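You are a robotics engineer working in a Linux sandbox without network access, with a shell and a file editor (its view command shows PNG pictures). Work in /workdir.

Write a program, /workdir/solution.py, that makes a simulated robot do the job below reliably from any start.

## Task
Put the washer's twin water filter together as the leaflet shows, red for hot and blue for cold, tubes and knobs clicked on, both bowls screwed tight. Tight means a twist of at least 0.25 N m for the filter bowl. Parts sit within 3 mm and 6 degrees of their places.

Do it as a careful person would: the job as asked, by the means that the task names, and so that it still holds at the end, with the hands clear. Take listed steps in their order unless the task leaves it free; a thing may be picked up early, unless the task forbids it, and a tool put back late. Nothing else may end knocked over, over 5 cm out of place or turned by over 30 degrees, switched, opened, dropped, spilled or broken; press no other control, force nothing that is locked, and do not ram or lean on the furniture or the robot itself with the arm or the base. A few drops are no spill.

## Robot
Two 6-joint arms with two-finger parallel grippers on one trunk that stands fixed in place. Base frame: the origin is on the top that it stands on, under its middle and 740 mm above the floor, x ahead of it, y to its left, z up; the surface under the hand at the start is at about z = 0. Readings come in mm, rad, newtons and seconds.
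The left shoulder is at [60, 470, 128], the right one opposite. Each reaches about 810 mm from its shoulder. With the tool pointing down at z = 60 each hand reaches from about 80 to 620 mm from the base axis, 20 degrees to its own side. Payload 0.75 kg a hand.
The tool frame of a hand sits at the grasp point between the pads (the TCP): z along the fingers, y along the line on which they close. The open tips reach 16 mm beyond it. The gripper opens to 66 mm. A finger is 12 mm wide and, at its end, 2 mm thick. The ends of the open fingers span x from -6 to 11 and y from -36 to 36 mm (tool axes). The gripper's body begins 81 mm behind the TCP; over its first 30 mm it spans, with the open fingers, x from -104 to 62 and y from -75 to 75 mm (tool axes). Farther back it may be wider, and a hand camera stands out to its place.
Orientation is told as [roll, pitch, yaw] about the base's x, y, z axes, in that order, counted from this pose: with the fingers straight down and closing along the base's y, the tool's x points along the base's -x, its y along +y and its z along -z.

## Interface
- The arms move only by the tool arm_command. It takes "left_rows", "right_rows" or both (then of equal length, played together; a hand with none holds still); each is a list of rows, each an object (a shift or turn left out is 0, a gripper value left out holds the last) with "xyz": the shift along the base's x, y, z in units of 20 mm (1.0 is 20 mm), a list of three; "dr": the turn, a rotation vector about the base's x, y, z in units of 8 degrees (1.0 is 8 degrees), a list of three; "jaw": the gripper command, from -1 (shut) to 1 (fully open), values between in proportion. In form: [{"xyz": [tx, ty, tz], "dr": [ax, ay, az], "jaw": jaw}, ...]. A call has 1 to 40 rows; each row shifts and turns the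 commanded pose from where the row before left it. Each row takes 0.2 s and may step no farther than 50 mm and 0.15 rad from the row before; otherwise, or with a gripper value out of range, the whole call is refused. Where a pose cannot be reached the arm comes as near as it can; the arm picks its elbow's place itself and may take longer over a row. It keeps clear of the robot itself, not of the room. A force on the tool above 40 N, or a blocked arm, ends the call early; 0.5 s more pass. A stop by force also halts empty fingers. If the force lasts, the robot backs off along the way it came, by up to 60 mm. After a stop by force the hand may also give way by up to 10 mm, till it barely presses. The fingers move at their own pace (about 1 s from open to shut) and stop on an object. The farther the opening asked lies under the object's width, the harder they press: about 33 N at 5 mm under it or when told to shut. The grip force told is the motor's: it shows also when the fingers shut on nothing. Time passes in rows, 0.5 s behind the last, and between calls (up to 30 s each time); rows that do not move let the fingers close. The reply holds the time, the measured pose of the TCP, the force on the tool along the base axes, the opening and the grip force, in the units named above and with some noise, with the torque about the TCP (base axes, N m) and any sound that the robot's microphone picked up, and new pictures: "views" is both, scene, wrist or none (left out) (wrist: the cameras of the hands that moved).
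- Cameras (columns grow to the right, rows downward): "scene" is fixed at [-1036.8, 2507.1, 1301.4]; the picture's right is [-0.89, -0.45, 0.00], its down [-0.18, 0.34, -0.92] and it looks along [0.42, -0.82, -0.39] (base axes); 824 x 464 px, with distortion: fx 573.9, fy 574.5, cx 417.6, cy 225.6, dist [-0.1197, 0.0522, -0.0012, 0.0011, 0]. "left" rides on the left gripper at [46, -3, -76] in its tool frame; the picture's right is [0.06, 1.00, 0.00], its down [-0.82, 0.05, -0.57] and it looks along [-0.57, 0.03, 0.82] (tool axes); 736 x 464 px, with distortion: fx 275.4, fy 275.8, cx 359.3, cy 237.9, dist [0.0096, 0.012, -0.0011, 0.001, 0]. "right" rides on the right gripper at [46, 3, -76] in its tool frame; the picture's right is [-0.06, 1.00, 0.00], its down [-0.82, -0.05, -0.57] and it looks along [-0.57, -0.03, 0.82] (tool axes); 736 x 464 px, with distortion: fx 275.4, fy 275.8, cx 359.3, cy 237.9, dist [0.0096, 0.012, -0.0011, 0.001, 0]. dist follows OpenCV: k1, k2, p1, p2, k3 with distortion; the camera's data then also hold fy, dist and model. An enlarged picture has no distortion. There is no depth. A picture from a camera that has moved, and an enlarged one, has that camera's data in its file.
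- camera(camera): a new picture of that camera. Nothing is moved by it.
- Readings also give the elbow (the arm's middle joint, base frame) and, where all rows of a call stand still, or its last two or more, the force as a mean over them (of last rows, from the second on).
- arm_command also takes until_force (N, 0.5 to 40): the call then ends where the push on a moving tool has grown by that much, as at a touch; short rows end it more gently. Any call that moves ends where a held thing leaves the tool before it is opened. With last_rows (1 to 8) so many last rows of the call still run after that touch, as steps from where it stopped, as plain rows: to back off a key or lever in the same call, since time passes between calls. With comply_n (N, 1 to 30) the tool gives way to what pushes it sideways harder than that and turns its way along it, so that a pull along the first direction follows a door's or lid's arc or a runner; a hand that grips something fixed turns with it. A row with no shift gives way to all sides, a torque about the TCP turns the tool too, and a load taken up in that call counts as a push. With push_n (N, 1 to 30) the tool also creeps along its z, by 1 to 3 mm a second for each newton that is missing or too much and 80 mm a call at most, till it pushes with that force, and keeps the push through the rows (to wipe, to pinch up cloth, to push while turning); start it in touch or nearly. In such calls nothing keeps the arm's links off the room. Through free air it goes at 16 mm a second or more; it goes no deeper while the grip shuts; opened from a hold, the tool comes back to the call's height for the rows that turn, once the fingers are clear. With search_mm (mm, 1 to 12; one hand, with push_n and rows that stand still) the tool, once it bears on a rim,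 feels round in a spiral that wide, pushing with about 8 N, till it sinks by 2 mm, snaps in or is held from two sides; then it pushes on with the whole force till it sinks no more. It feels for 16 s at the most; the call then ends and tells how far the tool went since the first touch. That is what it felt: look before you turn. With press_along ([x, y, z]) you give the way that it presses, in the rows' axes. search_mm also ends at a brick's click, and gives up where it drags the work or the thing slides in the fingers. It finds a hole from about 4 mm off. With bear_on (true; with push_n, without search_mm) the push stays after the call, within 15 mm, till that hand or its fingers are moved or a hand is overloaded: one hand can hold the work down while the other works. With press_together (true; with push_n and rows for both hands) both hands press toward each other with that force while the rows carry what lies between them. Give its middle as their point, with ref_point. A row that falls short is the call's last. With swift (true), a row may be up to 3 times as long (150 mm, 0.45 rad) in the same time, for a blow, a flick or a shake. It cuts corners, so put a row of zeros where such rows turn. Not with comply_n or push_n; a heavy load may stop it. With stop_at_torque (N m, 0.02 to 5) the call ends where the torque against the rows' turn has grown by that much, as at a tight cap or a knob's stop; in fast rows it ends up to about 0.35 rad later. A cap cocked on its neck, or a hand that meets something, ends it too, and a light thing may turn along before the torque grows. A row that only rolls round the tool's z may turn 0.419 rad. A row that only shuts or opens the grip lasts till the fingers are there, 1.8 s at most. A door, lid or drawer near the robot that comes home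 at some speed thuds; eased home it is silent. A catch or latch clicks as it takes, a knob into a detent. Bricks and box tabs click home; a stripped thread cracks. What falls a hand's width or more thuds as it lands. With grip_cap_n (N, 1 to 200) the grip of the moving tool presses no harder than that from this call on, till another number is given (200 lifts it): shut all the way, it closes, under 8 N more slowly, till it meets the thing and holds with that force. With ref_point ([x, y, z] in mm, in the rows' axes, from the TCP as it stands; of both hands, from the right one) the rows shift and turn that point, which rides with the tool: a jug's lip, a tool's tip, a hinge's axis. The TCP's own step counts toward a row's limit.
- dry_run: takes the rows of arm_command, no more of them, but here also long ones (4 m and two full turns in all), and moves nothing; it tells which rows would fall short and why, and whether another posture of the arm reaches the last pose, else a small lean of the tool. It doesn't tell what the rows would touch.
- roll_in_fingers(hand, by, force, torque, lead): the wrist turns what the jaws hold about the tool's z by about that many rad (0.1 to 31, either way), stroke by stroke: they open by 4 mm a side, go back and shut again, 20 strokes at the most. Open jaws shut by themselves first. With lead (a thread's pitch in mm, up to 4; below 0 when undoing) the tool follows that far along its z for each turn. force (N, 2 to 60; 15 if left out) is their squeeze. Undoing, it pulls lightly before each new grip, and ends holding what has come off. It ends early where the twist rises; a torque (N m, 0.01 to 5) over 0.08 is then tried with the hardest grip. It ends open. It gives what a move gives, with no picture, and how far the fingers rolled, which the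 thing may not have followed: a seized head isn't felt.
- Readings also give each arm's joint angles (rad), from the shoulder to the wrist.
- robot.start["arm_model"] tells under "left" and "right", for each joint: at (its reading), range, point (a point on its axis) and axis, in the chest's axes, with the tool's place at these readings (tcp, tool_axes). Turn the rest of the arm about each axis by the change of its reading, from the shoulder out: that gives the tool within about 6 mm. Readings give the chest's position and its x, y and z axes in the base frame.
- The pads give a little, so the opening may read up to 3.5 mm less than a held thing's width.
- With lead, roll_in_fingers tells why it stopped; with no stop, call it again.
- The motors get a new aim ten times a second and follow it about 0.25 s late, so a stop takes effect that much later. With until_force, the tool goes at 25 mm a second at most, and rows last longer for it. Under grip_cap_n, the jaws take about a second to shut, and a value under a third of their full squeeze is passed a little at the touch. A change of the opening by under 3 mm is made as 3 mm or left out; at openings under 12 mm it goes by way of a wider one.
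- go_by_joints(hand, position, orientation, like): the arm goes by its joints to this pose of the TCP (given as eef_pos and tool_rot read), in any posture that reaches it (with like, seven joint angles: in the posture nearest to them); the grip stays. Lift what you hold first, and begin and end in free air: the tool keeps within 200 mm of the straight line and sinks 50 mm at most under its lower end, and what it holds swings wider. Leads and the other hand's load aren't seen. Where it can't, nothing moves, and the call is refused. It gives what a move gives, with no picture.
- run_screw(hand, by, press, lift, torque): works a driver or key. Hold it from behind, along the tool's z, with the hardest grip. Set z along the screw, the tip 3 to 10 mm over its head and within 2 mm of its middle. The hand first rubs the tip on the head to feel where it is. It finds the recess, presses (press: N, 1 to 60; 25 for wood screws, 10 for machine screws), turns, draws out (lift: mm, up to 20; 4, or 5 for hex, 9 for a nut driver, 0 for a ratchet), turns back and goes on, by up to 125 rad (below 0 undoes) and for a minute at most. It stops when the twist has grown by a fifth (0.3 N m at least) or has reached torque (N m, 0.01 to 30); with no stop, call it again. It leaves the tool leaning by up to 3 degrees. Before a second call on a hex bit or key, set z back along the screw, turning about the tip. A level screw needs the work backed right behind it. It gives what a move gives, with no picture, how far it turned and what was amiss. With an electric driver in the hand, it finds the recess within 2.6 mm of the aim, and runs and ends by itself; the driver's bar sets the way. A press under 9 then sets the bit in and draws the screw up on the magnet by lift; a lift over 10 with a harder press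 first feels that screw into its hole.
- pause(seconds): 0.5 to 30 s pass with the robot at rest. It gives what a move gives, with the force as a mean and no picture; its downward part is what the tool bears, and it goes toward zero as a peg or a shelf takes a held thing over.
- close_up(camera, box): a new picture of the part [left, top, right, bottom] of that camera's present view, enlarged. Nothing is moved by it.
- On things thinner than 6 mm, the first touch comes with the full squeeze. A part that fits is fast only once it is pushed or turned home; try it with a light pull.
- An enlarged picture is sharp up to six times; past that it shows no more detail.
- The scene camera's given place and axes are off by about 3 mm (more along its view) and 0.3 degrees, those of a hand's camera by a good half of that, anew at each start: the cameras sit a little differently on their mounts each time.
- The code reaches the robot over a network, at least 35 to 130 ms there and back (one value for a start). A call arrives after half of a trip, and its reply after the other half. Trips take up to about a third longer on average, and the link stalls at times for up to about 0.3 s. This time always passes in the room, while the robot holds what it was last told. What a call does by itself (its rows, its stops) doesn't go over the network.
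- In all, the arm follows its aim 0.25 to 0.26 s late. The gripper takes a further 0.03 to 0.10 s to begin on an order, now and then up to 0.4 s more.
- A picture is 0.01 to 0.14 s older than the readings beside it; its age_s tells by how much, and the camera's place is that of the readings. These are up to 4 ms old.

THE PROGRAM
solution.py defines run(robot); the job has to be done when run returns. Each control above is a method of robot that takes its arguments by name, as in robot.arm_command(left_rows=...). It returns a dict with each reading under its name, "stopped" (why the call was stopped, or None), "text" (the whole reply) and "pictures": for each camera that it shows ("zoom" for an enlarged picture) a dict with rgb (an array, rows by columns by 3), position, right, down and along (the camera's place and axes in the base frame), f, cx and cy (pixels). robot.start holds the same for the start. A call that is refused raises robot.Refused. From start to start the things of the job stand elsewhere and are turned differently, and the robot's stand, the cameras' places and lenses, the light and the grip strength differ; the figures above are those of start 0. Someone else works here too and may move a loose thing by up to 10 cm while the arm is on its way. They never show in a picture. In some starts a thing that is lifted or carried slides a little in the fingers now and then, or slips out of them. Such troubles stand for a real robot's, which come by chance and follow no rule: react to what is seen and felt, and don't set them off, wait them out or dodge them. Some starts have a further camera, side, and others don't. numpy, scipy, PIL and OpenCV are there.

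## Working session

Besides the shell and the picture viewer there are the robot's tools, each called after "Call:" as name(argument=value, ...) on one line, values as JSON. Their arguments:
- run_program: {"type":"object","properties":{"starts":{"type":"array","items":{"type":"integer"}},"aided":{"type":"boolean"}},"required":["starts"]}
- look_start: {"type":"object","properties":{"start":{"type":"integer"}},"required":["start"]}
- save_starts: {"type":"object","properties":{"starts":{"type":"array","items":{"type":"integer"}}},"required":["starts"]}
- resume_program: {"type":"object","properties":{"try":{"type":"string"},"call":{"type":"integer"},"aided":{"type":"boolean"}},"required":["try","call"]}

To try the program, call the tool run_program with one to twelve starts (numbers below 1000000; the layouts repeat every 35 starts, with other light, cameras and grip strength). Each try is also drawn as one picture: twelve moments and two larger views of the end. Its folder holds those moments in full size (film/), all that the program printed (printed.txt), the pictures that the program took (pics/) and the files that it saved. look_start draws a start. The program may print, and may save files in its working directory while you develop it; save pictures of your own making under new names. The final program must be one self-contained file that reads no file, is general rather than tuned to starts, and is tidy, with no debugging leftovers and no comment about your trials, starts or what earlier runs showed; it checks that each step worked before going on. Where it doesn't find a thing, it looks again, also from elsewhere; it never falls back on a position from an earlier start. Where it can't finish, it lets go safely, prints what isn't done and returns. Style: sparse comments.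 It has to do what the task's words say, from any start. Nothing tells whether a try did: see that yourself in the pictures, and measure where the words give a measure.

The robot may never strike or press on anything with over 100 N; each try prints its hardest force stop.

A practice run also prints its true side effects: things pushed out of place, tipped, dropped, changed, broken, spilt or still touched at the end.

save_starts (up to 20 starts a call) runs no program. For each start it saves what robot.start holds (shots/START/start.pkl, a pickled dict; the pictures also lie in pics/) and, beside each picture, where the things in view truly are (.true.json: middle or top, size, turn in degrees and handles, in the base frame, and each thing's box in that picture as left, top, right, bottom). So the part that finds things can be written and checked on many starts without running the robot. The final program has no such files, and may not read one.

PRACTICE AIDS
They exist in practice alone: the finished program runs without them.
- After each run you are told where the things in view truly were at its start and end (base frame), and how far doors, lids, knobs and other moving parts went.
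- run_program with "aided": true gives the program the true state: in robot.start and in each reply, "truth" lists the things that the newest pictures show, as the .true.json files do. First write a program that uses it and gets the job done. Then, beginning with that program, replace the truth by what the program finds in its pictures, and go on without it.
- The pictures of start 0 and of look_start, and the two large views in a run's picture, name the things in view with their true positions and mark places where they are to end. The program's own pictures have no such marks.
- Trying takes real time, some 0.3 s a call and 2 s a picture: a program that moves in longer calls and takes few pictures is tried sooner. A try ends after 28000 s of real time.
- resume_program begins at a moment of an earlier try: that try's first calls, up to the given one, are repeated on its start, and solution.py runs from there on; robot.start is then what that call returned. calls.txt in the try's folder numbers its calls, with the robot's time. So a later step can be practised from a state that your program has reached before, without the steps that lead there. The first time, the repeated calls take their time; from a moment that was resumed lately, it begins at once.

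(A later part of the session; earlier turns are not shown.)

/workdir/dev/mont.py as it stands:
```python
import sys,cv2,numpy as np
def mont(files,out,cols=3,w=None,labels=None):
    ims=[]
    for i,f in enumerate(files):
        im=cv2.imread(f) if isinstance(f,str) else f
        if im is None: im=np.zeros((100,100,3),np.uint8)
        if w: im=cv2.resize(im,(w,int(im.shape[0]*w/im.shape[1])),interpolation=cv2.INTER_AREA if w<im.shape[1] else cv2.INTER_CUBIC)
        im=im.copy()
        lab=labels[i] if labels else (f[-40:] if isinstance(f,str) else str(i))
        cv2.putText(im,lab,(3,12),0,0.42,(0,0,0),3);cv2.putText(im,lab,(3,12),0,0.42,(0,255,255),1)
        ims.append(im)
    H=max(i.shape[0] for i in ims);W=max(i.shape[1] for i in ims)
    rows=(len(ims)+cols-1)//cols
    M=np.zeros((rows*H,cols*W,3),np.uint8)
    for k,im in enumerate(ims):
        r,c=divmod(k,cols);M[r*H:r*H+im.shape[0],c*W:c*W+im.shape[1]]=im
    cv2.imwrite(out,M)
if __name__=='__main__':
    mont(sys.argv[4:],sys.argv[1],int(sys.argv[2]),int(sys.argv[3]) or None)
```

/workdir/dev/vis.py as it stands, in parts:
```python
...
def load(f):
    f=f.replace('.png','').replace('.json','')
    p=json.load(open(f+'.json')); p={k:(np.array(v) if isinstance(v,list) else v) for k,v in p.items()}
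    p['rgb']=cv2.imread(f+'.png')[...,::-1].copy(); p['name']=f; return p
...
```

```bash
cd /workdir && cat src/f_world.py src/g_bench.py src/h_plan.py
```

```text
STEPS = [(kind, colour) for kind in (SEAL, TUBE, CARTRIDGE, BOWL, KNOB) for colour in SIDES]


def seat_of(kind, colour):
    return frame(p=(SIDES[colour] * (VALVE if kind is KNOB else HEAD), 0, kind.seat))


def part_for(kind, colour):
    return kind, colour if kind in (CARTRIDGE, KNOB) else None


class World:
    """What stands on the table, and how it is found in views."""

    def __init__(self):
        self.calibration, self.found_manifold = Calibration(), False
        self.loose, self.fitted, self.leaflet, self.emptied = [], [], [], []

    @property
    def manifold(self):
        return self.calibration.manifold()

    def manifold_bodies(self):
        stems = [Solid(s * VALVE * X, Z, 4, STEM_TOP) for s in (-1, 1)]
        bodies = [moved(self.manifold, solid) for solid in BRASS_SOLIDS + stems]
        return bodies + [Box(self.manifold @ frame(p=5 * Z), np.array([160, 60, 5]))] if self.found_manifold else []

    def parts(self, without=None):
        """All parts and blocks but one, given as a loose thing or as a step."""
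        fitted = [Thing(*step, self.manifold @ seat_of(*step)) for step in self.fitted if step != without]
        return fitted + [thing for thing in self.loose if thing is not without]

    def hiding(self, view, thing=None):
        """What may hide a thing, or else the manifold, in the camera's frame."""
        solids = view.robot + [other.solid for other in self.parts(thing) if other.kind not in (BLOCK, SEAL)]
        solids += self.manifold_bodies() if thing else []
        return [moved(inv(view.camera), solid) for solid in solids if isinstance(solid, Solid)]

    def take_away(self, thing):
        self.loose.remove(thing)
        self.emptied.append(thing.block)

    def missing(self, held):
        """Kind and colour of each thing that should be on the table and has not been found there."""
        wanted = [part_for(*step) for step in STEPS if step not in self.fitted] + [(BLOCK, None)] * 2
        for thing in self.loose + held:
            wanted.remove(part_for(thing.kind, thing.colour))
        return wanted

    def match(self, view, thing, poses, play):
        """Fits a resting thing near one of these poses: its pose, the support, and the share of it in view."""
        guess = Thing(thing.kind, None, poses[0])
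        prior = guess.leeway(guess.centre, play, play, 0.7, 0.5, 0.5, 8)
        solids = self.hiding(view, thing)
        solids += [moved(inv(view.camera), thing.block.solid._replace(radius=26))] if thing.block else []
        fit = view.shot.lock(thing.outline, [inv(view.camera) @ pose for pose in poses], prior, solids)
        pose = view.camera @ fit.pose
        rests = abs(pose[2, 3] - guess.pose[2, 3]) < 16 and abs(angle(pose[:3, 2], Z) - angle(guess.axis, Z)) < 0.2
        return pose, fit.support * rests, fit.seen / len(thing.outline(inv(fit.pose)[:3, 3]).points)

    def shown(self, view, thing):
        """The share of a thing that a view should show."""
        points = apply(inv(view.camera), skin(thing.solid))
        return np.mean(view.shot.shows(points) & ~blocked(np.zeros(3), points, self.hiding(view, thing)))

    def confirm(self, views, thing):
        """Measures a thing in the best views of it and gives their support, NaN if no view should show it."""
        rated = [(self.shown(view, thing), norm(view.camera[:3, 3] - thing.centre), view) for view in views]
        rated = sorted([r for r in rated if r[0] > 0.6 and r[1] < 700], key=lambda r: r[1] / r[0] ** 2)[:3]
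        fits = [self.match(view, thing, [thing.pose], 7) for _, _, view in rated]
        good = [pose for pose, support, _ in fits if support > 0.55]
        if good and not thing.block:
            thing.move(good[0])
        return np.median([support for _, support, _ in fits]) if fits else np.nan

    def explain(self, views, view, material, ray, wanted):
        """The wanted thing that accounts best for a patch, with its merit."""
        best, colour = (0.5, None), material if material in PAINTS else None
        for kind, mark in MARKS[material]:
            for rank, tilt in enumerate(TILTS[kind] if (kind, colour) in wanted else ()):
                poses = list(stances(kind, mark, tilt, view.camera[:3, 3], ray))
                thing, trust = Thing(kind, colour, poses[0]), 0.85 if rank else 1
                if trust < best[0] or any(distances(thing.centre[None], box) < 0 for box in self.leaflet):
                    continue
                thing.pose, support, share = self.match(view, thing, poses, 9)
                if support * min(share + 0.4, 1) > 0.5:
                    best = max(best, (trust * self.confirm(views, thing), thing), key=lambda pair: pair[0])
                LOG.append((material, 0, kind.name, tilt, support, best[0], thing.centre))
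        return best

    def candidates(self, views, material, wanted):
        """Things that account for the patches of a material, each with its merit."""
        known = [thing.solid for thing in self.parts()]
        known += [Box(self.manifold @ frame(p=(s * 90, -46, 10)), np.array([63, 15, 1])) for s in (-1, 1)]
        known += [] if material in PAINTS else self.leaflet
        known += self.manifold_bodies() if material in ("wood", "grey") else []
        seeds, found = [(*patch, view) for view in views for patch in patches(view, material, known)], []
        for distance, ray, view in sorted(seeds, key=lambda seed: seed[0]):
            eye = view.camera[:3, 3]
            explained = [thing.solid._replace(radius=thing.kind.radius + 8) for _, thing in found]
            if not blocked(eye, np.array([eye + 2 * distance * ray]), explained)[0]:
                found += [pair for pair in [self.explain(views, view, material, ray, wanted)] if pair[1]]
        return found

    def adopt(self, found, held):
        for merit, thing in sorted(found, key=lambda pair: -pair[0]):
            thing.merit = merit
            alone = all(norm(thing.centre - other.centre) > 20 for other in self.parts())
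            if alone and (thing.kind, thing.colour) in self.missing(held):
                self.loose.append(thing)
            else: LOG.append(('extra', 0, thing.kind.name, 0, merit, 0, thing.centre))

    def update(self, views, held):
        """Measures the known things anew and looks for missing ones. One view alone does not rule a thing out."""
        supports = {thing: self.confirm(views, thing) for thing in self.loose if not thing.block}
        doubted = [thing for thing in self.loose if supports[thing.block or thing] < 0.4]
        LOG.extend(('confirm', 0, t.kind.name, 0, s, 0, t.centre) for t, s in supports.items())
        self.loose = [thing for thing in self.loose if thing not in doubted]
        for material, marks in MARKS.items():
            wanted = self.missing(held)
            if any((kind, material if material in PAINTS else None) in wanted for kind, _ in marks):
                self.adopt(self.candidates(views, material, wanted), held)
            if material == "wood" and (TUBE, None) in wanted:
                tubes = [Thing(TUBE, None, None, thing) for thing in self.loose
                         if thing.kind is BLOCK and thing not in self.emptied]
                rated = [(self.confirm(views, tube), tube) for tube in tubes]
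                LOG.extend(('intube', 0, 'tube', 0, s, 0, t.centre) for s, t in rated)
                self.adopt([pair for pair in rated if pair[0] > 0.3], held)
        if len(views) == 1:
            self.adopt([(0, thing) for thing in doubted if not thing.block], held)
            self.adopt([(0, thing) for thing in doubted if thing.block in self.loose], held)
LOG=[]


# Places to look from, high over the table: heading from the shoulder, reach, the tool's lean and roll.
VIEWS = [(-45, 240, 0, -45), (-60, 240, 0, 0), (-75, 400, 0, -45), (-60, 240, 0, 45), (-30, 240, 0, 45),
         (-15, 240, 0, -45), (15, 320, 15, -90)]
MORE_VIEWS = [(-90, 240, 0, 45), (-100, 300, 0, 0), (-60, 400, 15, 45), (-45, 440, 20, 0), (-25, 420, 20, -45),
              (-10, 400, 15, 45), (0, 200, -15, 0), (-45, 200, -15, 0), (20, 240, 0, 45)]


class Bench(World):
    """The table with the two hands that look at it and move over it."""

    def __init__(self, robot):
        super().__init__()
        self.hands = [Hand(robot, name, k, self.calibration) for k, name in enumerate(("left", "right"))]
        self.stand = TRUNK + [body for hand in self.hands for body in arm_base(hand.arm)]

    def other(self, hand):
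        return self.hands[1 - hand.index]

    def other_arm(self, hand):
        return arm_links(self.other(hand).arm, self.other(hand).q)

    @property
    def held(self):
        return [hand.load for hand in self.hands if hand.load]

    @property
    def holder(self):
        return next((hand for hand in self.hands if hand.load), None)

    def obstacles(self, without=None):
        return self.stand + self.manifold_bodies() + self.leaflet + [thing.solid for thing in self.parts(without)]

    def space(self, hand, without=None):
        return Space(hand.arm, self.obstacles(without), 66)

    def travel(self, hand, goal):
        q, load = hand.arm.solve(goal, 0.05), hand.load
        space = Space(hand.arm, self.obstacles() + self.other_arm(hand), hand.opening, load and skin(load.solid))
        path = None if q is None else space.route(hand.q, q, 36 if load else 45)
        if path is None:
            raise Trouble("no free way")
        hand.follow(path)

    def park(self, hand):
        goal = frame(DOWN, hand.arm.shoulder + [240, 0, 170])
        if norm(hand.pose[:3, 3] - goal[:3, 3]) > 30:
            self.travel(hand, goal)

    def look(self, hand):
        """A new view, with the hand calibrated on the manifold where that shows; also whether it does."""
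        shot = hand.shoot()
        robot = self.stand + self.other_arm(hand) + ([moved(hand.pose, hand.load.solid)] if hand.load else [])
        seen = self.sight_manifold(hand, View(shot, hand.camera, robot))
        return View(shot, hand.camera, robot), seen

    def sight_manifold(self, hand, view):
        """Calibrates on the manifold. Where it is not as expected, it is sought in the whole picture."""
        def fit_at(pose):
            self.mfit = view.shot.align(manifold_outline, inv(view.camera) @ pose, spread(20, 20, 20, 4, 4, 4),
                                   (12, 9, 6, 4, 3, 2, 2), self.hiding(view), least=0.012)
            return self.mfit

        def observe(fit):
            return self.calibration.observe(hand.index, hand.camera_with, fit)

        if self.found_manifold:
            fit = fit_at(self.manifold)
            if fit.seen < 100 or (fit.support > 0.6 and observe(fit)):
                return fit.seen >= 100
        fitted, self.fitted = self.fitted, []
        fit = fit_at(search_manifold(view))
        self.fitted = fitted
        if fit.support < 0.6 or fit.seen < 150:
            return False
        if not (self.found_manifold and observe(fit)):
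            self.calibration.place_manifold(view.camera @ fit.pose)
            self.found_manifold = True
            return observe(fit)
        return True

    def sight(self, view, thing):
        """Measures a loose thing from near by; False if it is not seen there."""
        thing = thing.block or thing
        prior = thing.leeway(thing.centre, 4, 4, 3, 1.5, 1.5, 4)
        fit = view.shot.lock(thing.outline, [inv(view.camera) @ thing.pose], prior, self.hiding(view, thing))
        self.fit = fit
        if fit.support > 0.4:
            thing.move(view.camera @ fit.pose)
        return fit.support > 0.4

    @staticmethod
    def lookouts(hand, views):
        side = np.sign(hand.arm.shoulder[1])
        for heading, reach, lean, roll in views:
            T = frame(rot(-Y * lean * DEG) @ rot(Z * side * roll * DEG) @ DOWN, (reach, 0, 300))
            yield frame(rot(Z * side * heading * DEG), flat(hand.arm.shoulder)) @ T

    def lookouts_over(self, hand, point):
        """Poses that show the table round a point, with the camera on different sides."""
        reach, space = point - hand.arm.shoulder, self.space(hand)
        for roll in (-70, 0, 70):
            turns = [rot(Z * np.arctan2(reach[1], reach[0])) @ rot(-Y * lean * DEG) @ rot(Z * roll * DEG) @ DOWN
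                     for lean in (0, 15, -15, 30, -30, 45)]
            poses = [backed(frame(R, flat(point) + 30 * R[:, 0]), 260) for R in turns]
            yield from [T for T in poses if space.along([T]) > 25][:1]

    def tour(self, hand, poses):
        """The views from those of the poses that the hand gets to."""
        self.park(self.other(hand))
        taken = []
        for T in poses:
            with contextlib.suppress(Trouble):
                self.travel(hand, T)
                taken.append((hand.angles, self.look(hand)[0]))
        return taken

    def survey(self, views):
        tours = [(hand, self.tour(hand, self.lookouts(hand, views))) for hand in self.hands]
        views = [view._replace(camera=hand.arm.pose(angles + self.calibration.lasting(hand.index)) @ hand.mount)
                 for hand, taken in tours for angles, view in taken]
        self.leaflet = self.leaflet or search_leaflet(views)
        if self.found_manifold:
            self.update(views, self.held)

    def look_over(self, point):
        hand = min(self.hands, key=lambda hand: norm(point - hand.arm.shoulder) - 1000 * bool(hand.load))
        self.update([view for _, view in self.tour(hand, self.lookouts_over(hand, point))], self.held)


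# `grip` is the tool's pose in the part's frame, `place` the part's pose on the table or, if `final`, on the manifold.
Plan = namedtuple("Plan", "cost hand thing grip place final")
SPINS = [frame(rot(Z * a)) for a in np.arange(24) * 15 * DEG]


def strain(arm, T):
    """What speaks against a tool pose: a leaning tool, joints near their limits, a stretched arm."""
    q = arm.solve(T) if T[2, 2] < -0.45 and abs(T[2, 1]) < 0.52 else None
    if q is None:
        return np.inf
    margin = np.minimum(q - arm.LOW, arm.HIGH - q)
    cramp = 30 * np.maximum(0.3 - margin, 0).sum() + 80 * max(0.9 - q[2], 0)
    return 12 * angle(T[:3, 2], -Z) ** 2 + 25 * abs(T[2, 1]) + abs(q[5]) + cramp


def easiest(space, options, poses_of, least, ample=22):
    """The cost and the choice among options (extra cost, tool pose, choice) that leave the least room or more."""
    best = np.inf, None
    ranked = [(extra + strain(space.arm, T), T, choice) for extra, T, choice in options]
    for cost, T, choice in sorted(ranked, key=lambda option: option[0]):
        if cost >= best[0]:
            break
        room = space.along(poses_of(T))
        cost += max(ample - room, 0) ** 2 / 12
        if room > least and cost < best[0]:
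            best = cost, choice
    return best


def approach(T):
    return [T, backed(T, 35), backed(T, 75), shifted(T, 45 * Z)]


class Planner:
    """Chooses a hand and a grip that bring a part to its seat, or else to a handier place on the table."""

    def __init__(self, bench):
        self.bench = bench

    @staticmethod
    def ways_to_hold(kind):
        """Tool poses in the part's frame, all but for a turn about its axis."""
        for tilt in range(-180, 180, 15):
            sideways = 30 < abs(tilt) < 150
            if kind is SEAL:
                pinches = [(0, side * SEAL_WALL, kind.grip - abs(tilt) / 30) for side in (-1, 1) if abs(tilt) <= 30]
            elif sideways:
                pinches = [(0, 0, 14)] if kind is KNOB else [(0, 0, share * kind.length) for share in (0.5, 0.68)]
            else:
                pinches = [(0, 0, kind.grip if abs(tilt) < 90 else max(kind.length - kind.grip, 12))]
            for pinch in pinches:
                between_pads = PINCH * [kind is not BOWL, 1, 1.35 if sideways and kind is TUBE else 1]
                yield frame(rot(Y * tilt * DEG) @ DOWN, pinch) @ frame(p=-between_pads)

    def grips(self, hand, thing):
        """For each way to hold the thing that the hand can take: the cost and the grip."""
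        space, found = self.bench.space(hand, thing), []
        up = Z @ thing.pose[:3, :3]
        level = frame(rot(Z * np.arctan2(up[1], up[0])))
        for hold in self.ways_to_hold(thing.kind):
            grips = [level @ spin @ hold for spin in SPINS]
            cost, grip = easiest(space, [(0, thing.pose @ grip, grip) for grip in grips], approach, 3)
            if grip is not None:
                found.append((cost, grip))
        return sorted(found, key=lambda option: option[0])

    def at_seat(self, hand, kind, colour, grip, without=None):
        """The cost and the part's pose on the manifold, turned the best way, for fitting it with that grip."""
        lifts = (4, 14) if kind is SEAL else (kind.seat + 8 - kind.entry, 10)
        entry = shifted(self.bench.manifold, Z * (kind.entry - kind.seat))
        # A seal goes on with the side away from the fingers lowest.
        hook = frame(rot(np.cross(unit(flat(apply(grip, PINCH))), Z) * 8 * DEG * (kind is SEAL)))
        outside = unit([SIDES[colour] * (2 if kind is KNOB else 1), -1, 0])
        options = [(-8 * (seat @ grip)[:3, 0] @ outside, entry @ seat @ grip, seat)
                   for seat in (seat_of(kind, colour) @ spin @ hook for spin in SPINS)]
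        return easiest(self.bench.space(hand, without), options, lambda T: [shifted(T, Z * z) for z in lifts], 2, 14)

    def at_spot(self, hand, thing, grip, place):
        """The same for setting the part down on the table in that pose, or turned about the vertical."""
        spot = frame(p=apply(place, Z * thing.kind.length / 2))
        reach = unit(flat(spot[:3, 3] - hand.arm.shoulder))
        # A lying part is best taken up again with its axis across the line from the shoulder.
        options = [(10 * abs(reach @ pose[:3, 2]), pose @ grip, pose)
                   for pose in (spot @ spin @ inv(spot) @ place for spin in SPINS)]
        return easiest(self.bench.space(hand, thing), options, approach, 5)

    def spots(self, thing, hands):
        """Free places on the table within easy reach of these hands, the best first."""
        points = grid(np.arange(20.0, 500, 20), np.arange(-400.0, 401, 20), [12.0])
        room = np.min([distances(points, obstacle) for obstacle in self.bench.obstacles(thing)], 0) - thing.kind.radius
        cost = np.maximum(80 - room, 0) ** 2 / 60 + np.where(room < 16, np.inf, 0)
        cost += np.linalg.norm(points - thing.centre, axis=1) / 40
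        for hand in hands:
            reach = np.linalg.norm((points - hand.arm.shoulder)[:, :2], axis=1)
            cost += (np.maximum(reach - 450, 0) / 18) ** 2 + (np.maximum(300 - reach, 0) / 18) ** 2
        chosen = []
        for k in np.argsort(cost)[:400]:
            if cost[k] < np.inf and all(norm(flat(points[k]) - other) > 35 for _, other in chosen):
                chosen.append((cost[k], flat(points[k])))
        return chosen[:6]

    def fetch(self, thing, colour):
        """The best plan for a loose thing, or None."""
        return self.plan(thing, colour, {hand: self.grips(hand, thing) for hand in self.bench.hands}, True, [])

    def carry(self, hand, colour, direct):
        """The best plan for what a hand holds. At worst it is set down as it hangs in the fingers."""
        load = hand.load
        hanging = frame(DOWN) @ load.pose
        hanging = shifted(hanging, -apply(frame(DOWN), load.centre) * [1, 1, 0])
        hanging = shifted(hanging, -Z * skin(Thing(load.kind, None, hanging).solid)[:, 2].min())
        thing = Thing(load.kind, load.colour, hand.pose @ load.pose)
        plan = self.plan(thing, colour, {hand: [(0, inv(load.pose))]}, direct, [(400, hanging)])
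        if plan is None:
            raise Trouble(f"no room for the {load}")
        return plan

    def plan(self, thing, colour, grips, direct, more_stances):
        kind = thing.kind

        def fitting(grips):
            plans = [Plan(np.inf, *[None] * 5)]
            for hand in grips:
                for cost, grip in grips[hand]:
                    tilt = angle(grip[:3, 2], -Z) / DEG
                    if tilt < kind.lean + 7:
                        more, place = self.at_seat(hand, kind, colour, grip, thing)
                        plans.append(Plan(cost + tilt + more, hand, thing, grip, place, True))
            return min(plans, key=lambda plan: plan.cost)

        best = fitting(grips if direct else {})
        if best.cost < 35:
            return best
        ideal = fitting({hand: [(0, hold) for hold in self.ways_to_hold(kind)] for hand in self.bench.hands})
        lying = [] if kind is SEAL else [(120, frame(rot(Y * np.pi / 2), (-kind.length / 2, 0, kind.radius)))]
        for (extra, stance), hand in itertools.product([(45, frame())] + lying + more_stances, grips):
            extra += min(ideal.cost, 200)
            spots = self.spots(thing, {hand, ideal.hand or hand}) if extra < best.cost else []
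            for (cost, grip), (far, spot) in itertools.product(grips[hand], spots):
                if cost + far + extra < best.cost:
                    more, place = self.at_spot(hand, thing, grip, shifted(self.rolled(stance, grip), spot))
                    plan = Plan(cost + far + extra + more, hand, thing, grip, place, False)
                    best = min(best, plan, key=lambda p: p.cost)
        return best if best.hand else None

    @staticmethod
    def rolled(stance, grip):
        """The stance, turned about the part's axis so that the fingers close level and come from above."""
        level = frame(rot(Z * np.arctan2(grip[0, 1], grip[1, 1])))
        return min((stance @ spin @ level for spin in SPINS[::12]), key=lambda pose: (pose @ grip)[2, 2])
```

```bash
cd /workdir && cat dev/x_head.py dev/x_aid.py dev/all.py dev/e12.py dev/show.py dev/crop.py dev/lg.py
```

```text
import pickle,sys
np.set_printoptions(precision=2,suppress=True,linewidth=220)
class Log:
    def __init__(s,robot):
        s.r=robot; s.log=[]; s.start=robot.start; s.Refused=robot.Refused; s.truth={}; s.add('start',{},robot.start); s.last=robot.start
    def add(s,n,a,r):
        d={k:v for k,v in r.items() if k!='pictures'}
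        d['pictures']={c:{k:v for k,v in p.items() if k!='rgb'} for c,p in r.get('pictures',{}).items()}
        s.log.append((n,a,d))
    def save(s): pickle.dump(s.log,open('log.pkl','wb'))
    def __getattr__(s,n):
        def f(**a):
            r=getattr(s.r,n)(**a); s.add(n,a,r)
            if 'left_eef_pos' in r: s.last=r
            return r
        return f
def upright(p,yaw=0,pitch=0): return frame(rot(Z*yaw*DEG)@rot(Y*pitch*DEG)@DOWN,p)
KINDS={'seal':SEAL,'tube':TUBE,'cartridge':CARTRIDGE,'bowl':BOWL,'knob':KNOB,'block':BLOCK}
def true_thing(t):
    k=KINDS.get(t['name'].split()[-1]); c=t['name'].split()[0]
    if k is None: return None
    R=rot(Z*t['yaw']*DEG)@rot(X*t['tilt']*DEG)
    return Thing(k,c if c in PAINTS else None,frame(R,np.array(t['centre'])-R[:,2]*k.length/2-Z*(.5 if k in(SEAL,KNOB) else 0)))
def all_truth(start):
    T={}
    for f in sorted(__import__('glob').glob(f'/workdir/shots/{start%35}/pics/*.true.json')):
        for t in __import__('json').load(open(f))['things']: T[t['name'],tuple(t['centre'])]=t
    return list(T.values())
def aided_setup(b): pass
import builtins
TR=None
def P(*a):
    if TR: builtins.print(*a,file=TR,flush=True)
def no(h=None): return '#%d'%(len(RB.log)-1)
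def extra(r): return [l for l in r['text'].split('\n') if l and not l.startswith(('left','right','chest','clock','truth','stops so'))]
def say(h,tag,r=None):
    r=r or RB.last; n=h.name
    P(tag,no(),'t%.0f'%r['clock'],'F',r[n+'_force'],'Tz',r[n+'_wrist_torque'][2],'w',r[n+'_grip_width'],r[n+'_grasp_force'],extra(r) or '')
def truth_of(name,near):
    ts=[t for t in RB.last.get('truth') or [] if t['name'].endswith(name)]
    return min(ts,key=lambda t:norm(np.array(t['centre'])-near)) if ts else None
def tru(name,near):
    t=truth_of(name,near); return '' if t is None else 'T%s/%d'%(np.array(t['centre'],int),t['tilt'])
def rel(name,near):
    """true centre relative to the true manifold"""
    t=truth_of(name,near); m=truth_of('manifold',near)
    if t is None or m is None: return ''
    return 'R%s/%d'%(apply(inv(frame(rot(Z*m['yaw']*DEG),flat(m['centre']))),t['centre']).round(1),t['tilt'])
def trace(cls,name,after=None,before=None):
    f=getattr(cls,name); static=isinstance(cls.__dict__.get(name),staticmethod)
    def g(s,*a,**k):
        if before: before(s,*a)
        try: r=f(*a,**k) if static else f(s,*a,**k)
        except Trouble as e:
            if not getattr(e,'told',0): e.told=1; P('!!',name,no(),e); STAT.append('!'+str(e)[:70]+no())
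            raise
        if after: after(s,r,*a)
        return r
    setattr(cls,name,g)
STAT=[]
def _insp(s,r):
    k,c=s.step; near=apply(s.bench.manifold,seat_of(k,c)[:3,3]+Z*k.length/2); x=rel(k.name,near)
    P(' inspect',no(),k.name,'%.2f/%d'%(s.bench.fit.support,s.bench.fit.seen),'high %.1f'%r[1],x)
def _mark(t): return lambda s,*a:(P(' '+t,no()),STAT.append('+'+t))
def _upd(w,r,views,held):
    P(' update',no(),len(views),' '.join('%s%s:%.2f'%(l[0][0],l[2][:2],l[4]) for l in LOG if l[0] in('confirm','intube','extra') and l[4]==l[4]),'missing',[k.name for k,c in w.missing(held)]); LOG.clear()
def _roll(h,r,by,*a):
    if by>0: P('  roll',no(),'%.2f q6 %.2f Tz %.2f F'%(by,h.q[5],h.torque[2]),h.force,'z %.1f'%h.pose[2,3],(r['stopped'] or '')[:40],[l for l in extra(r) if 'heard' in l] or '')
def _take(h,r,*a):
    if 'heard' in r['text']: P('  SOUND',no(),[l for l in extra(r) if 'heard' in l])
def install_traces():
    trace(Bench,'sight',lambda b,r,v,th:P(' sight',no(),th,'%.2f/%d'%(b.fit.support,b.fit.seen),th.centre,tru(th.kind.name,th.centre)))
    trace(Hand,'sight_load',lambda h,r,shot,*a:None if a else P(' load',no(),'%.2f/%d'%(h.lfit.support,h.lfit.seen),h.load.centre,h.load.axis,'w',h.opening))
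    trace(Handling,'foot',lambda s,r,h,seat:P('  foot',no(),r,'l %.2f m %.2f/%d chi %.0f'%(h.lfit.support,s.bench.mfit.support,s.bench.mfit.seen,h.calibration.chi),apply(inv(s.bench.manifold)@h.pose,h.load.centre).round(1),rel(h.load.kind.name,apply(h.pose,h.load.centre))))
    trace(Hand,'press',lambda h,r,*a:(say(h,'  press %s z%.1f'%(a[0],h.pose[2,3]),r),a[0]==8 and STAT.append('+search')))
    trace(Hand,'roll',_roll); trace(Hand,'take',_take); trace(Hand,'follow'); trace(Hand,'line'); trace(Bench,'travel')
    trace(World,'update',_upd); trace(Finish,'inspect',_insp); trace(Finish,'check')
    for n in('settle_seal','push_home','unscrew'): trace(Finish,n,before=_mark(n))
    trace(Handling,'lower'); trace(Planner,'carry'); trace(Hand,'command')
    trace(Handling,'pick',before=lambda s,h,th,g:P('PICK',no(),th,h.name,th.centre.round(),'tilt %.0f'%(angle(th.axis,Z)/DEG),'grip %.0f'%(angle(g[:3,2],-Z)/DEG)))
    trace(Handling,'set_down',before=lambda s,h,p:P('SET',no(),p[:3,3].round(),'%.1f'%p[2,2]))
    trace(Job,'attempt',before=lambda s,k,c:(P('==',k.name,c,no(),'t%.0f'%RB.last['clock']),checkpoint(s.bench),STAT.append(k.name[0])))
    trace(Job,'recover',before=lambda s:P('RECOVER',no()))
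RESUME=None
def run(robot):
    global RB,TR
    rb=RB=Log(robot); TR=open('trace.txt','w'); install_traces()
    if RESUME:
        s0=pickle.load(open('/workdir/shots/1/start.pkl','rb')); rb.start=dict(robot.start); rb.start['pictures']=s0['pictures']
        L=pickle.load(open(RESUME.rsplit('/',1)[0]+'/log.pkl','rb'))[0][2]; rb.start.setdefault('arm_model',L['arm_model']); rb.start['chest position']=L['chest position']
    job=Job(rb); b=job.bench
    if RESUME: restore(b,RESUME)
    try: go(job)
    except Trouble as e: print('TROUBLE',e)
    except Exception: P(__import__('traceback').format_exc()); print(__import__('traceback').format_exc()[-400:])
    finally:
        checkpoint(b); rb.save(); pickle.dump(REC,open('rec.pkl','wb')); print('fitted',len(b.fitted),'t%.0f'%rb.last['clock'],' '.join(STAT))

REC=[]
def _wrap_shots():
    os_=Hand.shoot
    def shoot(h):
        s=os_(h); L=RB.log; s.rec=dict(hand=h.name,call=len(L)-1,k=sum(h.name in r['pictures'] for _,_,r in L[bool(RESUME):])-1,args=(h.tone*h.gain,h.mount,h.opening),angles=h.angles,camera=h.camera,tool=h.pose,manifold=h.calibration.manifold(),truth=RB.last.get('truth'),fits=[],load=None if h.load is None else (h.load.kind.name,h.load.colour,h.load.pose)); REC.append(s.rec); return s
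    Hand.shoot=shoot
    for name in('lock','align'):
        def mk(f,name=name):
            def g(s,outline_of,pose,prior,*a,**k):
                top=not getattr(s,'busy',0); s.busy=1
                r=f(s,outline_of,pose,prior,*a,**k)
                if top:
                    s.busy=0; th=getattr(outline_of,'__self__',None)
                    if hasattr(s,'rec'): s.rec['fits'].append(dict(how=name,what=(th.kind.name,th.colour) if isinstance(th,Thing) else outline_of.__name__,start=pose[0] if name=='lock' else pose,prior=prior,pose=r.pose,support=r.support,seen=r.seen,solids=[tuple(x) for x in (a[0] if name=='lock' and a else a[1] if len(a)>1 else ())]))
                return r
            return g
        setattr(Shot,name,mk(getattr(Shot,name)))
if '__file__' in globals() and __file__.endswith('solution.py'): _wrap_shots()

def checkpoint(b): open('ck%d.pkl'%(len(RB.log)-1),'wb').write(pickle.dumps(_plain(b)))
def _plain(b):
    th=lambda t:None if t is None else (t.kind.name,t.colour,t.pose,b.loose.index(t.block) if t.block else None)
    return dict(state=b.calibration.state,cover=b.calibration.cover,loose=[th(t) for t in b.loose],fitted=[(k.name,c) for k,c in b.fitted],leaflet=[tuple(x) for x in b.leaflet],
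      hands=[dict(tone=h.tone,way=h.way,lead=h.lead,mount=h.mount,load=th(h.load)) for h in b.hands])
def restore(b,f):
    d=pickle.load(open(f,'rb')); th=lambda t:None if t is None else Thing(KINDS[t[0]],t[1],t[2])
    b.calibration.state,b.calibration.cover=d['state'],d['cover']; b.loose=[th(t) for t in d['loose']]; b.fitted=[(KINDS[k],c) for k,c in d['fitted']]; b.leaflet=[Box(*x) for x in d['leaflet']]; b.found_manifold=True
    for t,x in zip(b.loose,d['loose']):
        if x[3] is not None: t.block=b.loose[x[3]]
    for h,x in zip(b.hands,d['hands']): h.tone,h.way,h.lead,h.mount,h.load=x['tone'],x['way'],x['lead'],x['mount'],th(x['load'])
def go(job): job.work()
RESUME='/workdir/runs/024_start83/ck37.pkl'
def go(job):
    b=job.bench; h=b.hands[1]; th=min((t for t in b.loose if t.kind is SEAL),key=lambda t:t.centre[1])
    g0=frame(DOWN,(0,0,7))@frame(p=-PINCH)
    c,grip=easiest(b.space(h,th),[(0,th.pose@s@g0,s@g0) for s in SPINS],approach,-5)
    job.reach_for(h,th,grip); h.slide(backed(th.pose@grip,10),10); h.slide(th.pose@grip,5)
    for cap in (1,2,4,8):
        r=h.jaws(0,grip_cap_n=cap); r=h.rest(); say(h,'cap %s'%cap); h.shoot(); P(no(),[ (t['centre'],t['size'],t['tilt']) for t in RB.last['truth'] if 'seal' in t['name']])
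        if cap==1:
            h.rise(20); h.shoot(); say(h,'up'); P(no(),[ (t['centre'],t['size'],t['tilt']) for t in RB.last['truth'] if 'seal' in t['name']])
from vis import *
# show.py run cols scale box(or -) calls...
R={r['call']:r for r in recs(sys.argv[1])}; box=None if sys.argv[4]=='-' else eval(sys.argv[4])
cs=[min(R,key=lambda k:abs(k-int(c))) for c in sys.argv[5:]]
mont([drawrec(R[c],float(sys.argv[3]),box) for c in cs],'/tmp/m.png',int(sys.argv[2]),labels=['#%d '%c+' '.join('%.2f'%f['support'] for f in R[c]['fits']) for c in cs])
from vis import *
# crop.py size scale cols overlay(0/1) run:call ...   (crop round the last fitted thing)
size,sc,cols,ov=int(sys.argv[1]),float(sys.argv[2]),int(sys.argv[3]),int(sys.argv[4]); ims=[]; ls=[]
for a in sys.argv[5:]:
    run,c=a.split(':'); R={r['call']:r for r in recs(run)}; r=R[min(R,key=lambda k:abs(k-int(c)))]
    f=[f for f in r['fits'] if isinstance(f['what'],tuple)][-1]; s=reshot(r); u=s.project(apply(f['pose'],Z*KINDS[f['what'][0]].length*.55))[0]
    u=np.clip(u,size/2,np.array([736,464])-size/2); box=(u[0]-size/2,u[1]-size/2,u[0]+size/2,u[1]+size/2)
    if ov: im=drawrec(r,sc,box)
    else: im=cv2.resize(cv2.imread(r['file'])[int(box[1]):int(box[1])+size,int(box[0]):int(box[0])+size],None,fx=sc,fy=sc,interpolation=cv2.INTER_CUBIC); im=np.clip(im*(130/np.percentile(im,80)),0,255).astype(np.uint8)
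    ims.append(im); ls.append(a[-7:]+' %.2f'%f['support'])
mont(ims,'/tmp/m.png',cols,labels=ls)
from vis import *
d=glob.glob('/workdir/runs/'+sys.argv[1])[0]; L=pickle.load(open(d+'/log.pkl','rb')); h=sys.argv[2]; name=sys.argv[5] if len(sys.argv)>5 else None
for i in range(int(sys.argv[3]),min(int(sys.argv[4])+1,len(L))):
    n,a,r=L[i]; rows=a.get(h+'_rows') or []
    if h+'_eef_pos' not in r: continue
    sh=np.sum([x.get('xyz',[0,0,0]) for x in rows],0)*20 if rows else ''
    print(i,len(rows),sh if len(rows)==0 else sh.round(1),{k:v for k,v in a.items() if 'rows' not in k and k!='press_along'} or '',[round(x['jaw'],2) for x in rows if 'jaw' in x] or '','p',r[h+'_eef_pos'],'q',np.array(r[h+'_joint angles'])[[0,1,3,4,5,6]],'F',r[h+'_force'],'w',r[h+'_grip_width'],(r['stopped'] or '')[:60],[(list(map(int,t['centre'])),t['tilt']) for t in r.get('truth') or [] if name in t['name']] if name and r['pictures'] else '')
```

```bash
cd /workdir && cat dev/vis.py | head -50; python3 - <<'E'
import pickle,numpy as np
L=pickle.load(open('runs/024_start99/log.pkl','rb'))
for i,(n,a,r) in enumerate(L[:90]):
    if i>40 and r['pictures']:
        ts=[t for t in r.get('truth') or [] if 'seal' in t['name'] and t['centre'][2]>20]
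        if ts: print(i,{k:v for k,v in ts[0].items() if k!='box'})
print([t for t in L[60][2]['truth'] if 'mani' in t['name']])
E
sed -n 1,45p runs/024_start99/trace.txt | cut -c1-170
```

```text
import sys,glob,json,pickle,os
sys.path.insert(0,'/workdir/dev')
from mont import mont
_src=''.join(open(f).read() for f in sorted(glob.glob('/workdir/src/[a-z]_*.py')))
exec(compile(_src,'/workdir/built.py','exec'),globals()); open('/workdir/built.py','w').write(_src)
np.set_printoptions(precision=2,suppress=True,linewidth=220)
def load(f):
    f=f.replace('.png','').replace('.json','')
    p=json.load(open(f+'.json')); p={k:(np.array(v) if isinstance(v,list) else v) for k,v in p.items()}
    p['rgb']=cv2.imread(f+'.png')[...,::-1].copy(); p['name']=f; return p
def campose(p): return frame(squared(np.c_[p['right'],p['down'],p['along']]),p['position'])
def toolpose(r,h):
    a=r[h+'_tool_rot']; return frame(rot(Z*a[2])@rot(Y*a[1])@rot(X*a[0])@DOWN,r[h+'_eef_pos'])
def overlay(shot,items,sc=1,mask=True,tone=140):
    im=np.clip(shot.image*np.array([1,.92,.72])*tone,0,255).astype(np.uint8)[...,::-1]
    im=cv2.resize(im,None,fx=sc,fy=sc,interpolation=cv2.INTER_CUBIC)
    if mask:
        cs,_=cv2.findContours(cv2.resize(shot.free,None,fx=sc,fy=sc,interpolation=cv2.INTER_NEAREST),cv2.RETR_LIST,cv2.CHAIN_APPROX_SIMPLE); cv2.drawContours(im,cs,-1,(255,0,255),1)
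    for it in items:
        f,pose=it[:2]; e=shot.edges(f,pose,2,it[2] if len(it)>2 else (),it[3] if len(it)>3 else .02)
        if e is None: continue
        u=shot.project(apply(pose,e[0])); miss=np.abs(((u-e[2])*e[1]).sum(1))
        for p,s,m in zip(u,e[3],miss): cv2.circle(im,tuple(np.round(((p+.5)*sc-.5)*16).astype(int).tolist()),14,(0,255,0) if s>.5 and m<1.2 else (0,0,255),-1,cv2.LINE_AA,4)
    return im
def runshots(d):
    """(hand, reply, picture) for every hand picture of a logged run"""
    L=pickle.load(open(d+'/log.pkl','rb')); files={h:sorted(glob.glob(f'{d}/pics/*_{h}.png')) for h in('left','right')}; k={'left':0,'right':0}; last=None
    for n,a,r in L:
        if 'left_eef_pos' in r: last=r
        for h in r['pictures']:
            if h in k: yield h,last,files[h][k[h]]; k[h]+=1
KINDS={k.name:k for k in(SEAL,TUBE,CARTRIDGE,BOWL,KNOB,BLOCK)}
def recs(d):
    d=d if d.startswith('/') else glob.glob('/workdir/runs/'+d)[0]; R=pickle.load(open(d+'/rec.pkl','rb')); files={h:sorted(glob.glob(f'{d}/pics/*_{h}.png')) for h in('left','right')}
    for r in R: r['file']=files[r['hand']][r['k']]; r['run']=os.path.basename(d)
    return R
def reshot(r):
    s=Shot(load(r['file']),*r['args'][1:]); s.image/=np.float32(r['args'][0]); return s
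def outl(f): return Thing(KINDS[f['what'][0]],f['what'][1],frame()).outline if isinstance(f['what'],tuple) else globals().get(f['what'])
def drawrec(r,sc=1,box=None):
    im=overlay(reshot(r),[(outl(f),f['pose'],[Solid(*x) for x in f['solids']]) for f in r['fits'] if outl(f)],sc,False)
    return im if box is None else im[int(box[1]*sc):int(box[3]*sc),int(box[0]*sc):int(box[2]*sc)]
_a=open('/workdir/dev/x_aid.py').read() if 'def true_thing' in open('/workdir/dev/x_aid.py').read() else ''
exec(_a[_a.index('def true_thing'):_a.index('def aided_setup')])
def truths(R,s=None):
    T={}
    for r in R:
        for t in r['truth'] or []: T[t['name'],tuple(t['centre'])]=t
    if s is not None:
        for t in all_truth(s): T[t['name'],tuple(t['centre'])]=t
49 {'name': 'bowl seal', 'centre': [275.0, -447.0, 53.0], 'size': [58.0, 57.0, 9.0], 'yaw': 170.0, 'tilt': 1, 'foot_top_z': [48.0, 58.0]}
51 {'name': 'bowl seal', 'centre': [299.0, 13.0, 142.0], 'size': [58.0, 57.0, 9.0], 'yaw': -88.0, 'tilt': 7, 'foot_top_z': [133.0, 151.0]}
53 {'name': 'bowl seal', 'centre': [296.0, 4.0, 65.0], 'size': [58.0, 57.0, 9.0], 'yaw': -89.0, 'tilt': 5, 'foot_top_z': [58.0, 73.0]}
55 {'name': 'bowl seal', 'centre': [298.0, 6.0, 76.0], 'size': [58.0, 57.0, 9.0], 'yaw': -89.0, 'tilt': 6, 'foot_top_z': [67.0, 84.0]}
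57 {'name': 'bowl seal', 'centre': [295.0, 8.0, 76.0], 'size': [58.0, 57.0, 9.0], 'yaw': -88.0, 'tilt': 6, 'foot_top_z': [67.0, 84.0]}
59 {'name': 'bowl seal', 'centre': [295.0, 8.0, 75.0], 'size': [58.0, 57.0, 9.0], 'yaw': -88.0, 'tilt': 6, 'foot_top_z': [67.0, 84.0]}
61 {'name': 'bowl seal', 'centre': [296.0, 8.0, 74.0], 'size': [58.0, 57.0, 9.0], 'yaw': -88.0, 'tilt': 6, 'foot_top_z': [65.0, 83.0]}
63 {'name': 'bowl seal', 'centre': [295.0, 8.0, 71.0], 'size': [58.0, 57.0, 9.0], 'yaw': -88.0, 'tilt': 6, 'foot_top_z': [62.0, 80.0]}
65 {'name': 'bowl seal', 'centre': [295.0, 7.0, 65.0], 'size': [58.0, 57.0, 9.0], 'yaw': -89.0, 'tilt': 4, 'foot_top_z': [58.0, 72.0]}
67 {'name': 'bowl seal', 'centre': [296.0, 7.0, 65.0], 'size': [58.0, 57.0, 9.0], 'yaw': -87.0, 'tilt': 4, 'foot_top_z': [57.0, 72.0]}
69 {'name': 'bowl seal', 'centre': [296.0, 8.0, 66.0], 'size': [58.0, 57.0, 9.0], 'yaw': -88.0, 'tilt': 0, 'foot_top_z': [61.0, 70.0]}
71 {'name': 'bowl seal', 'centre': [296.0, 9.0, 63.0], 'size': [58.0, 57.0, 9.0], 'yaw': -90.0, 'tilt': 8, 'foot_top_z': [53.0, 72.0]}
73 {'name': 'bowl seal', 'centre': [298.0, 10.0, 60.0], 'size': [58.0, 57.0, 9.0], 'yaw': -89.0, 'tilt': 7, 'foot_top_z': [52.0, 69.0]}
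79 {'name': 'bowl seal', 'centre': [299.0, 9.0, 45.0], 'size': [58.0, 57.0, 9.0], 'yaw': -93.0, 'tilt': 0, 'foot_top_z': [40.0, 49.0]}
84 {'name': 'bowl seal', 'centre': [299.0, 9.0, 45.0], 'size': [58.0, 57.0, 9.0], 'yaw': -93.0, 'tilt': 0, 'foot_top_z': [40.0, 49.0]}
86 {'name': 'bowl seal', 'centre': [299.0, 9.0, 45.0], 'size': [58.0, 57.0, 9.0], 'yaw': -93.0, 'tilt': 0, 'foot_top_z': [40.0, 49.0]}
[{'name': 'filter manifold', 'centre': [316.0, 65.0, 31.0], 'size': [320.0, 120.0, 61.0], 'yaw': 72.0, 'tilt': 0, 'foot_top_z': [0.0, 61.0]}]
 update #37 14 itu:0.63 itu:0.74 missing []
== seal red #37 t65
PICK #37 seal right [ 274. -448.    5.] tilt 0 grip 0
 update #39 1 cbl:0.99 cse:0.68 missing []
 sight #39 seal 0.70/178 [ 275.2  -447.27    5.92] T[ 276 -447    5]/0
 sight #41 seal 0.81/155 [ 276.39 -447.96    5.74] T[ 276 -447    5]/0
 sight #43 seal 0.77/158 [ 276.35 -448.1     5.96] T[ 276 -447    5]/0
 load #49 0.99/99 [ 3.35 26.21 15.6 ] [ 0.01  0.01 -1.  ] w 4.4
  foot #51 [  1.01   3.34 137.82] l 0.86 m 0.75/213 chi 8 [-54.8   0.5 142.3] R[-54.7   0.1 142. ]/7
  foot #53 [-2.82 -4.88 61.81] l 0.68 m 0.68/190 chi 2 [-63.9   1.6  66.3] R[-64.2   0.2  65. ]/5
  foot #55 [ 2.55 -1.45 72.  ] l 0.60 m 0.72/191 chi 1 [-61.2   0.3  76.5] R[-61.7  -1.1  76. ]/6
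  foot #57 [-0.11  0.45 72.21] l 0.65 m 0.69/184 chi 2 [-60.3   3.4  76.7] R[-60.7   2.4  76. ]/6
  foot #59 [-0.08  0.7  71.92] l 0.65 m 0.70/184 chi 3 [-60.    3.5  76.4] R[-60.7   2.4  75. ]/6
  foot #61 [ 0.81  0.84 71.  ] l 0.60 m 0.73/187 chi 1 [-59.6   2.7  75.5] R[-60.4   1.4  74. ]/6
  foot #63 [-0.48  0.22 67.87] l 0.55 m 0.68/185 chi 1 [-60.6   3.7  72.3] R[-60.7   2.4  71. ]/6
  foot #65 [-0.18 -0.74 61.17] l 0.68 m 0.70/185 chi 0 [-61.3   3.1  65.6] R[-61.7   2.   65. ]/4
  foot #67 [ 0.29 -0.24 60.8 ] l 0.59 m 0.70/187 chi 1 [-60.8   2.8  65.3] R[-61.3   1.1  65. ]/4
  foot #69 [ 0.9  -0.32 64.12] l 0.62 m 0.67/187 chi 1 [-60.4   2.2  68.6] R[-60.4   1.4  66. ]/0
  foot #71 [ 1.27  0.84 59.4 ] l 0.55 m 0.70/181 chi 1 [-59.5   2.4  63.8] R[-59.4   1.7  63. ]/8
  foot #73 [-0.13  0.76 56.47] l 0.47 m 0.72/184 chi 1 [-57.6   0.9  60.9] R[-57.9   0.1  60. ]/7
 inspect #79 seal 0.81/101 high -0.2 R[-58.5  -1.1  45. ]/0
== seal blue #81 t134
PICK #81 seal left [125. 315.   5.] tilt 0 grip 0
 update #84 1 cca:0.67 cse:0.43 missing []
 sight #84 seal 0.82/178 [127.5  311.16   9.17] T[126 314   5]/0
 sight #86 seal 0.84/157 [127.87 309.78   7.91] T[126 314   5]/0
 load #92 1.00/98 [  3.32 -26.16  16.43] [ 0.   -0.01 -1.  ] w 4.4
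  foot #94 [  0.29   1.81 138.95] l 0.92 m 0.74/266 chi 8 [ 60.2   0.6 143.4] R[ 60.4   1.8 143. ]/7
  foot #96 [-2.24  1.19 70.89] l 0.85 m 0.71/207 chi 8 [58.9  2.9 75.3] R[58.8  3.3 75. ]/8
  foot #98 [-0.07  1.42 66.7 ] l 0.79 m 0.70/205 chi 3 [62.4  3.3 71.2] R[62.   3.3 71. ]/8
  foot #100 [ 0.16  0.77 59.84] l 0.60 m 0.70/199 chi 2 [61.8  2.9 64.3] R[61.1  3.  64. ]/7
  foot #102 [-0.64 -0.77 59.13] l 0.48 m 0.68/197 chi 2 [57.6  0.8 63.6] R[57.9 -0.1 63. ]/6
 inspect #108 seal 0.61/146 high 16.6 R[58.2 -1.1 61. ]/3
 settle_seal #108
  press 4 z71.9 #121 t196 F [-0.3, 1.5, 3.5] Tz 0.02 w 50.5 0.1 
 inspect #125 seal 0.89/104 high 0.0 R[58.2 -1.1 45. ]/0
== tube red #127 t201
PICK #127 tube right [ 399. -388.   41.] tilt 0 grip 0
 update #130 1 cbl:0.99 missing []
 sight #130 tube 0.98/103 [ 398.36 -388.35   40.26] T[ 399 -387   42]/0
 sight #132 tube 0.97/100 [ 398.5  -387.25   41.06] T[ 399 -387   42]/0
 load #137 0.98/89 [-1.14 -0.03 15.39] [-0.02  0.   -1.  ] w 14.4
  foot #139 [ -9.27 -16.89 142.42] l 0.97 m 0.75/328 chi 3 [-76.4   2.7 184.4] R[-77.2   1.2 184. ]/2
  foot #141 [ 3.88 -1.26 66.05] l 0.96 m 0.73/209 chi 4 [-57.9  -3.5 108. ] R[-58.5  -4.3 108. ]/0
  foot #143 [-0.88 -0.65 56.95] l 0.96 m 0.70/208 chi 1 [-58.8   0.6  98.9] R[-59.8  -0.5  99. ]/1
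```

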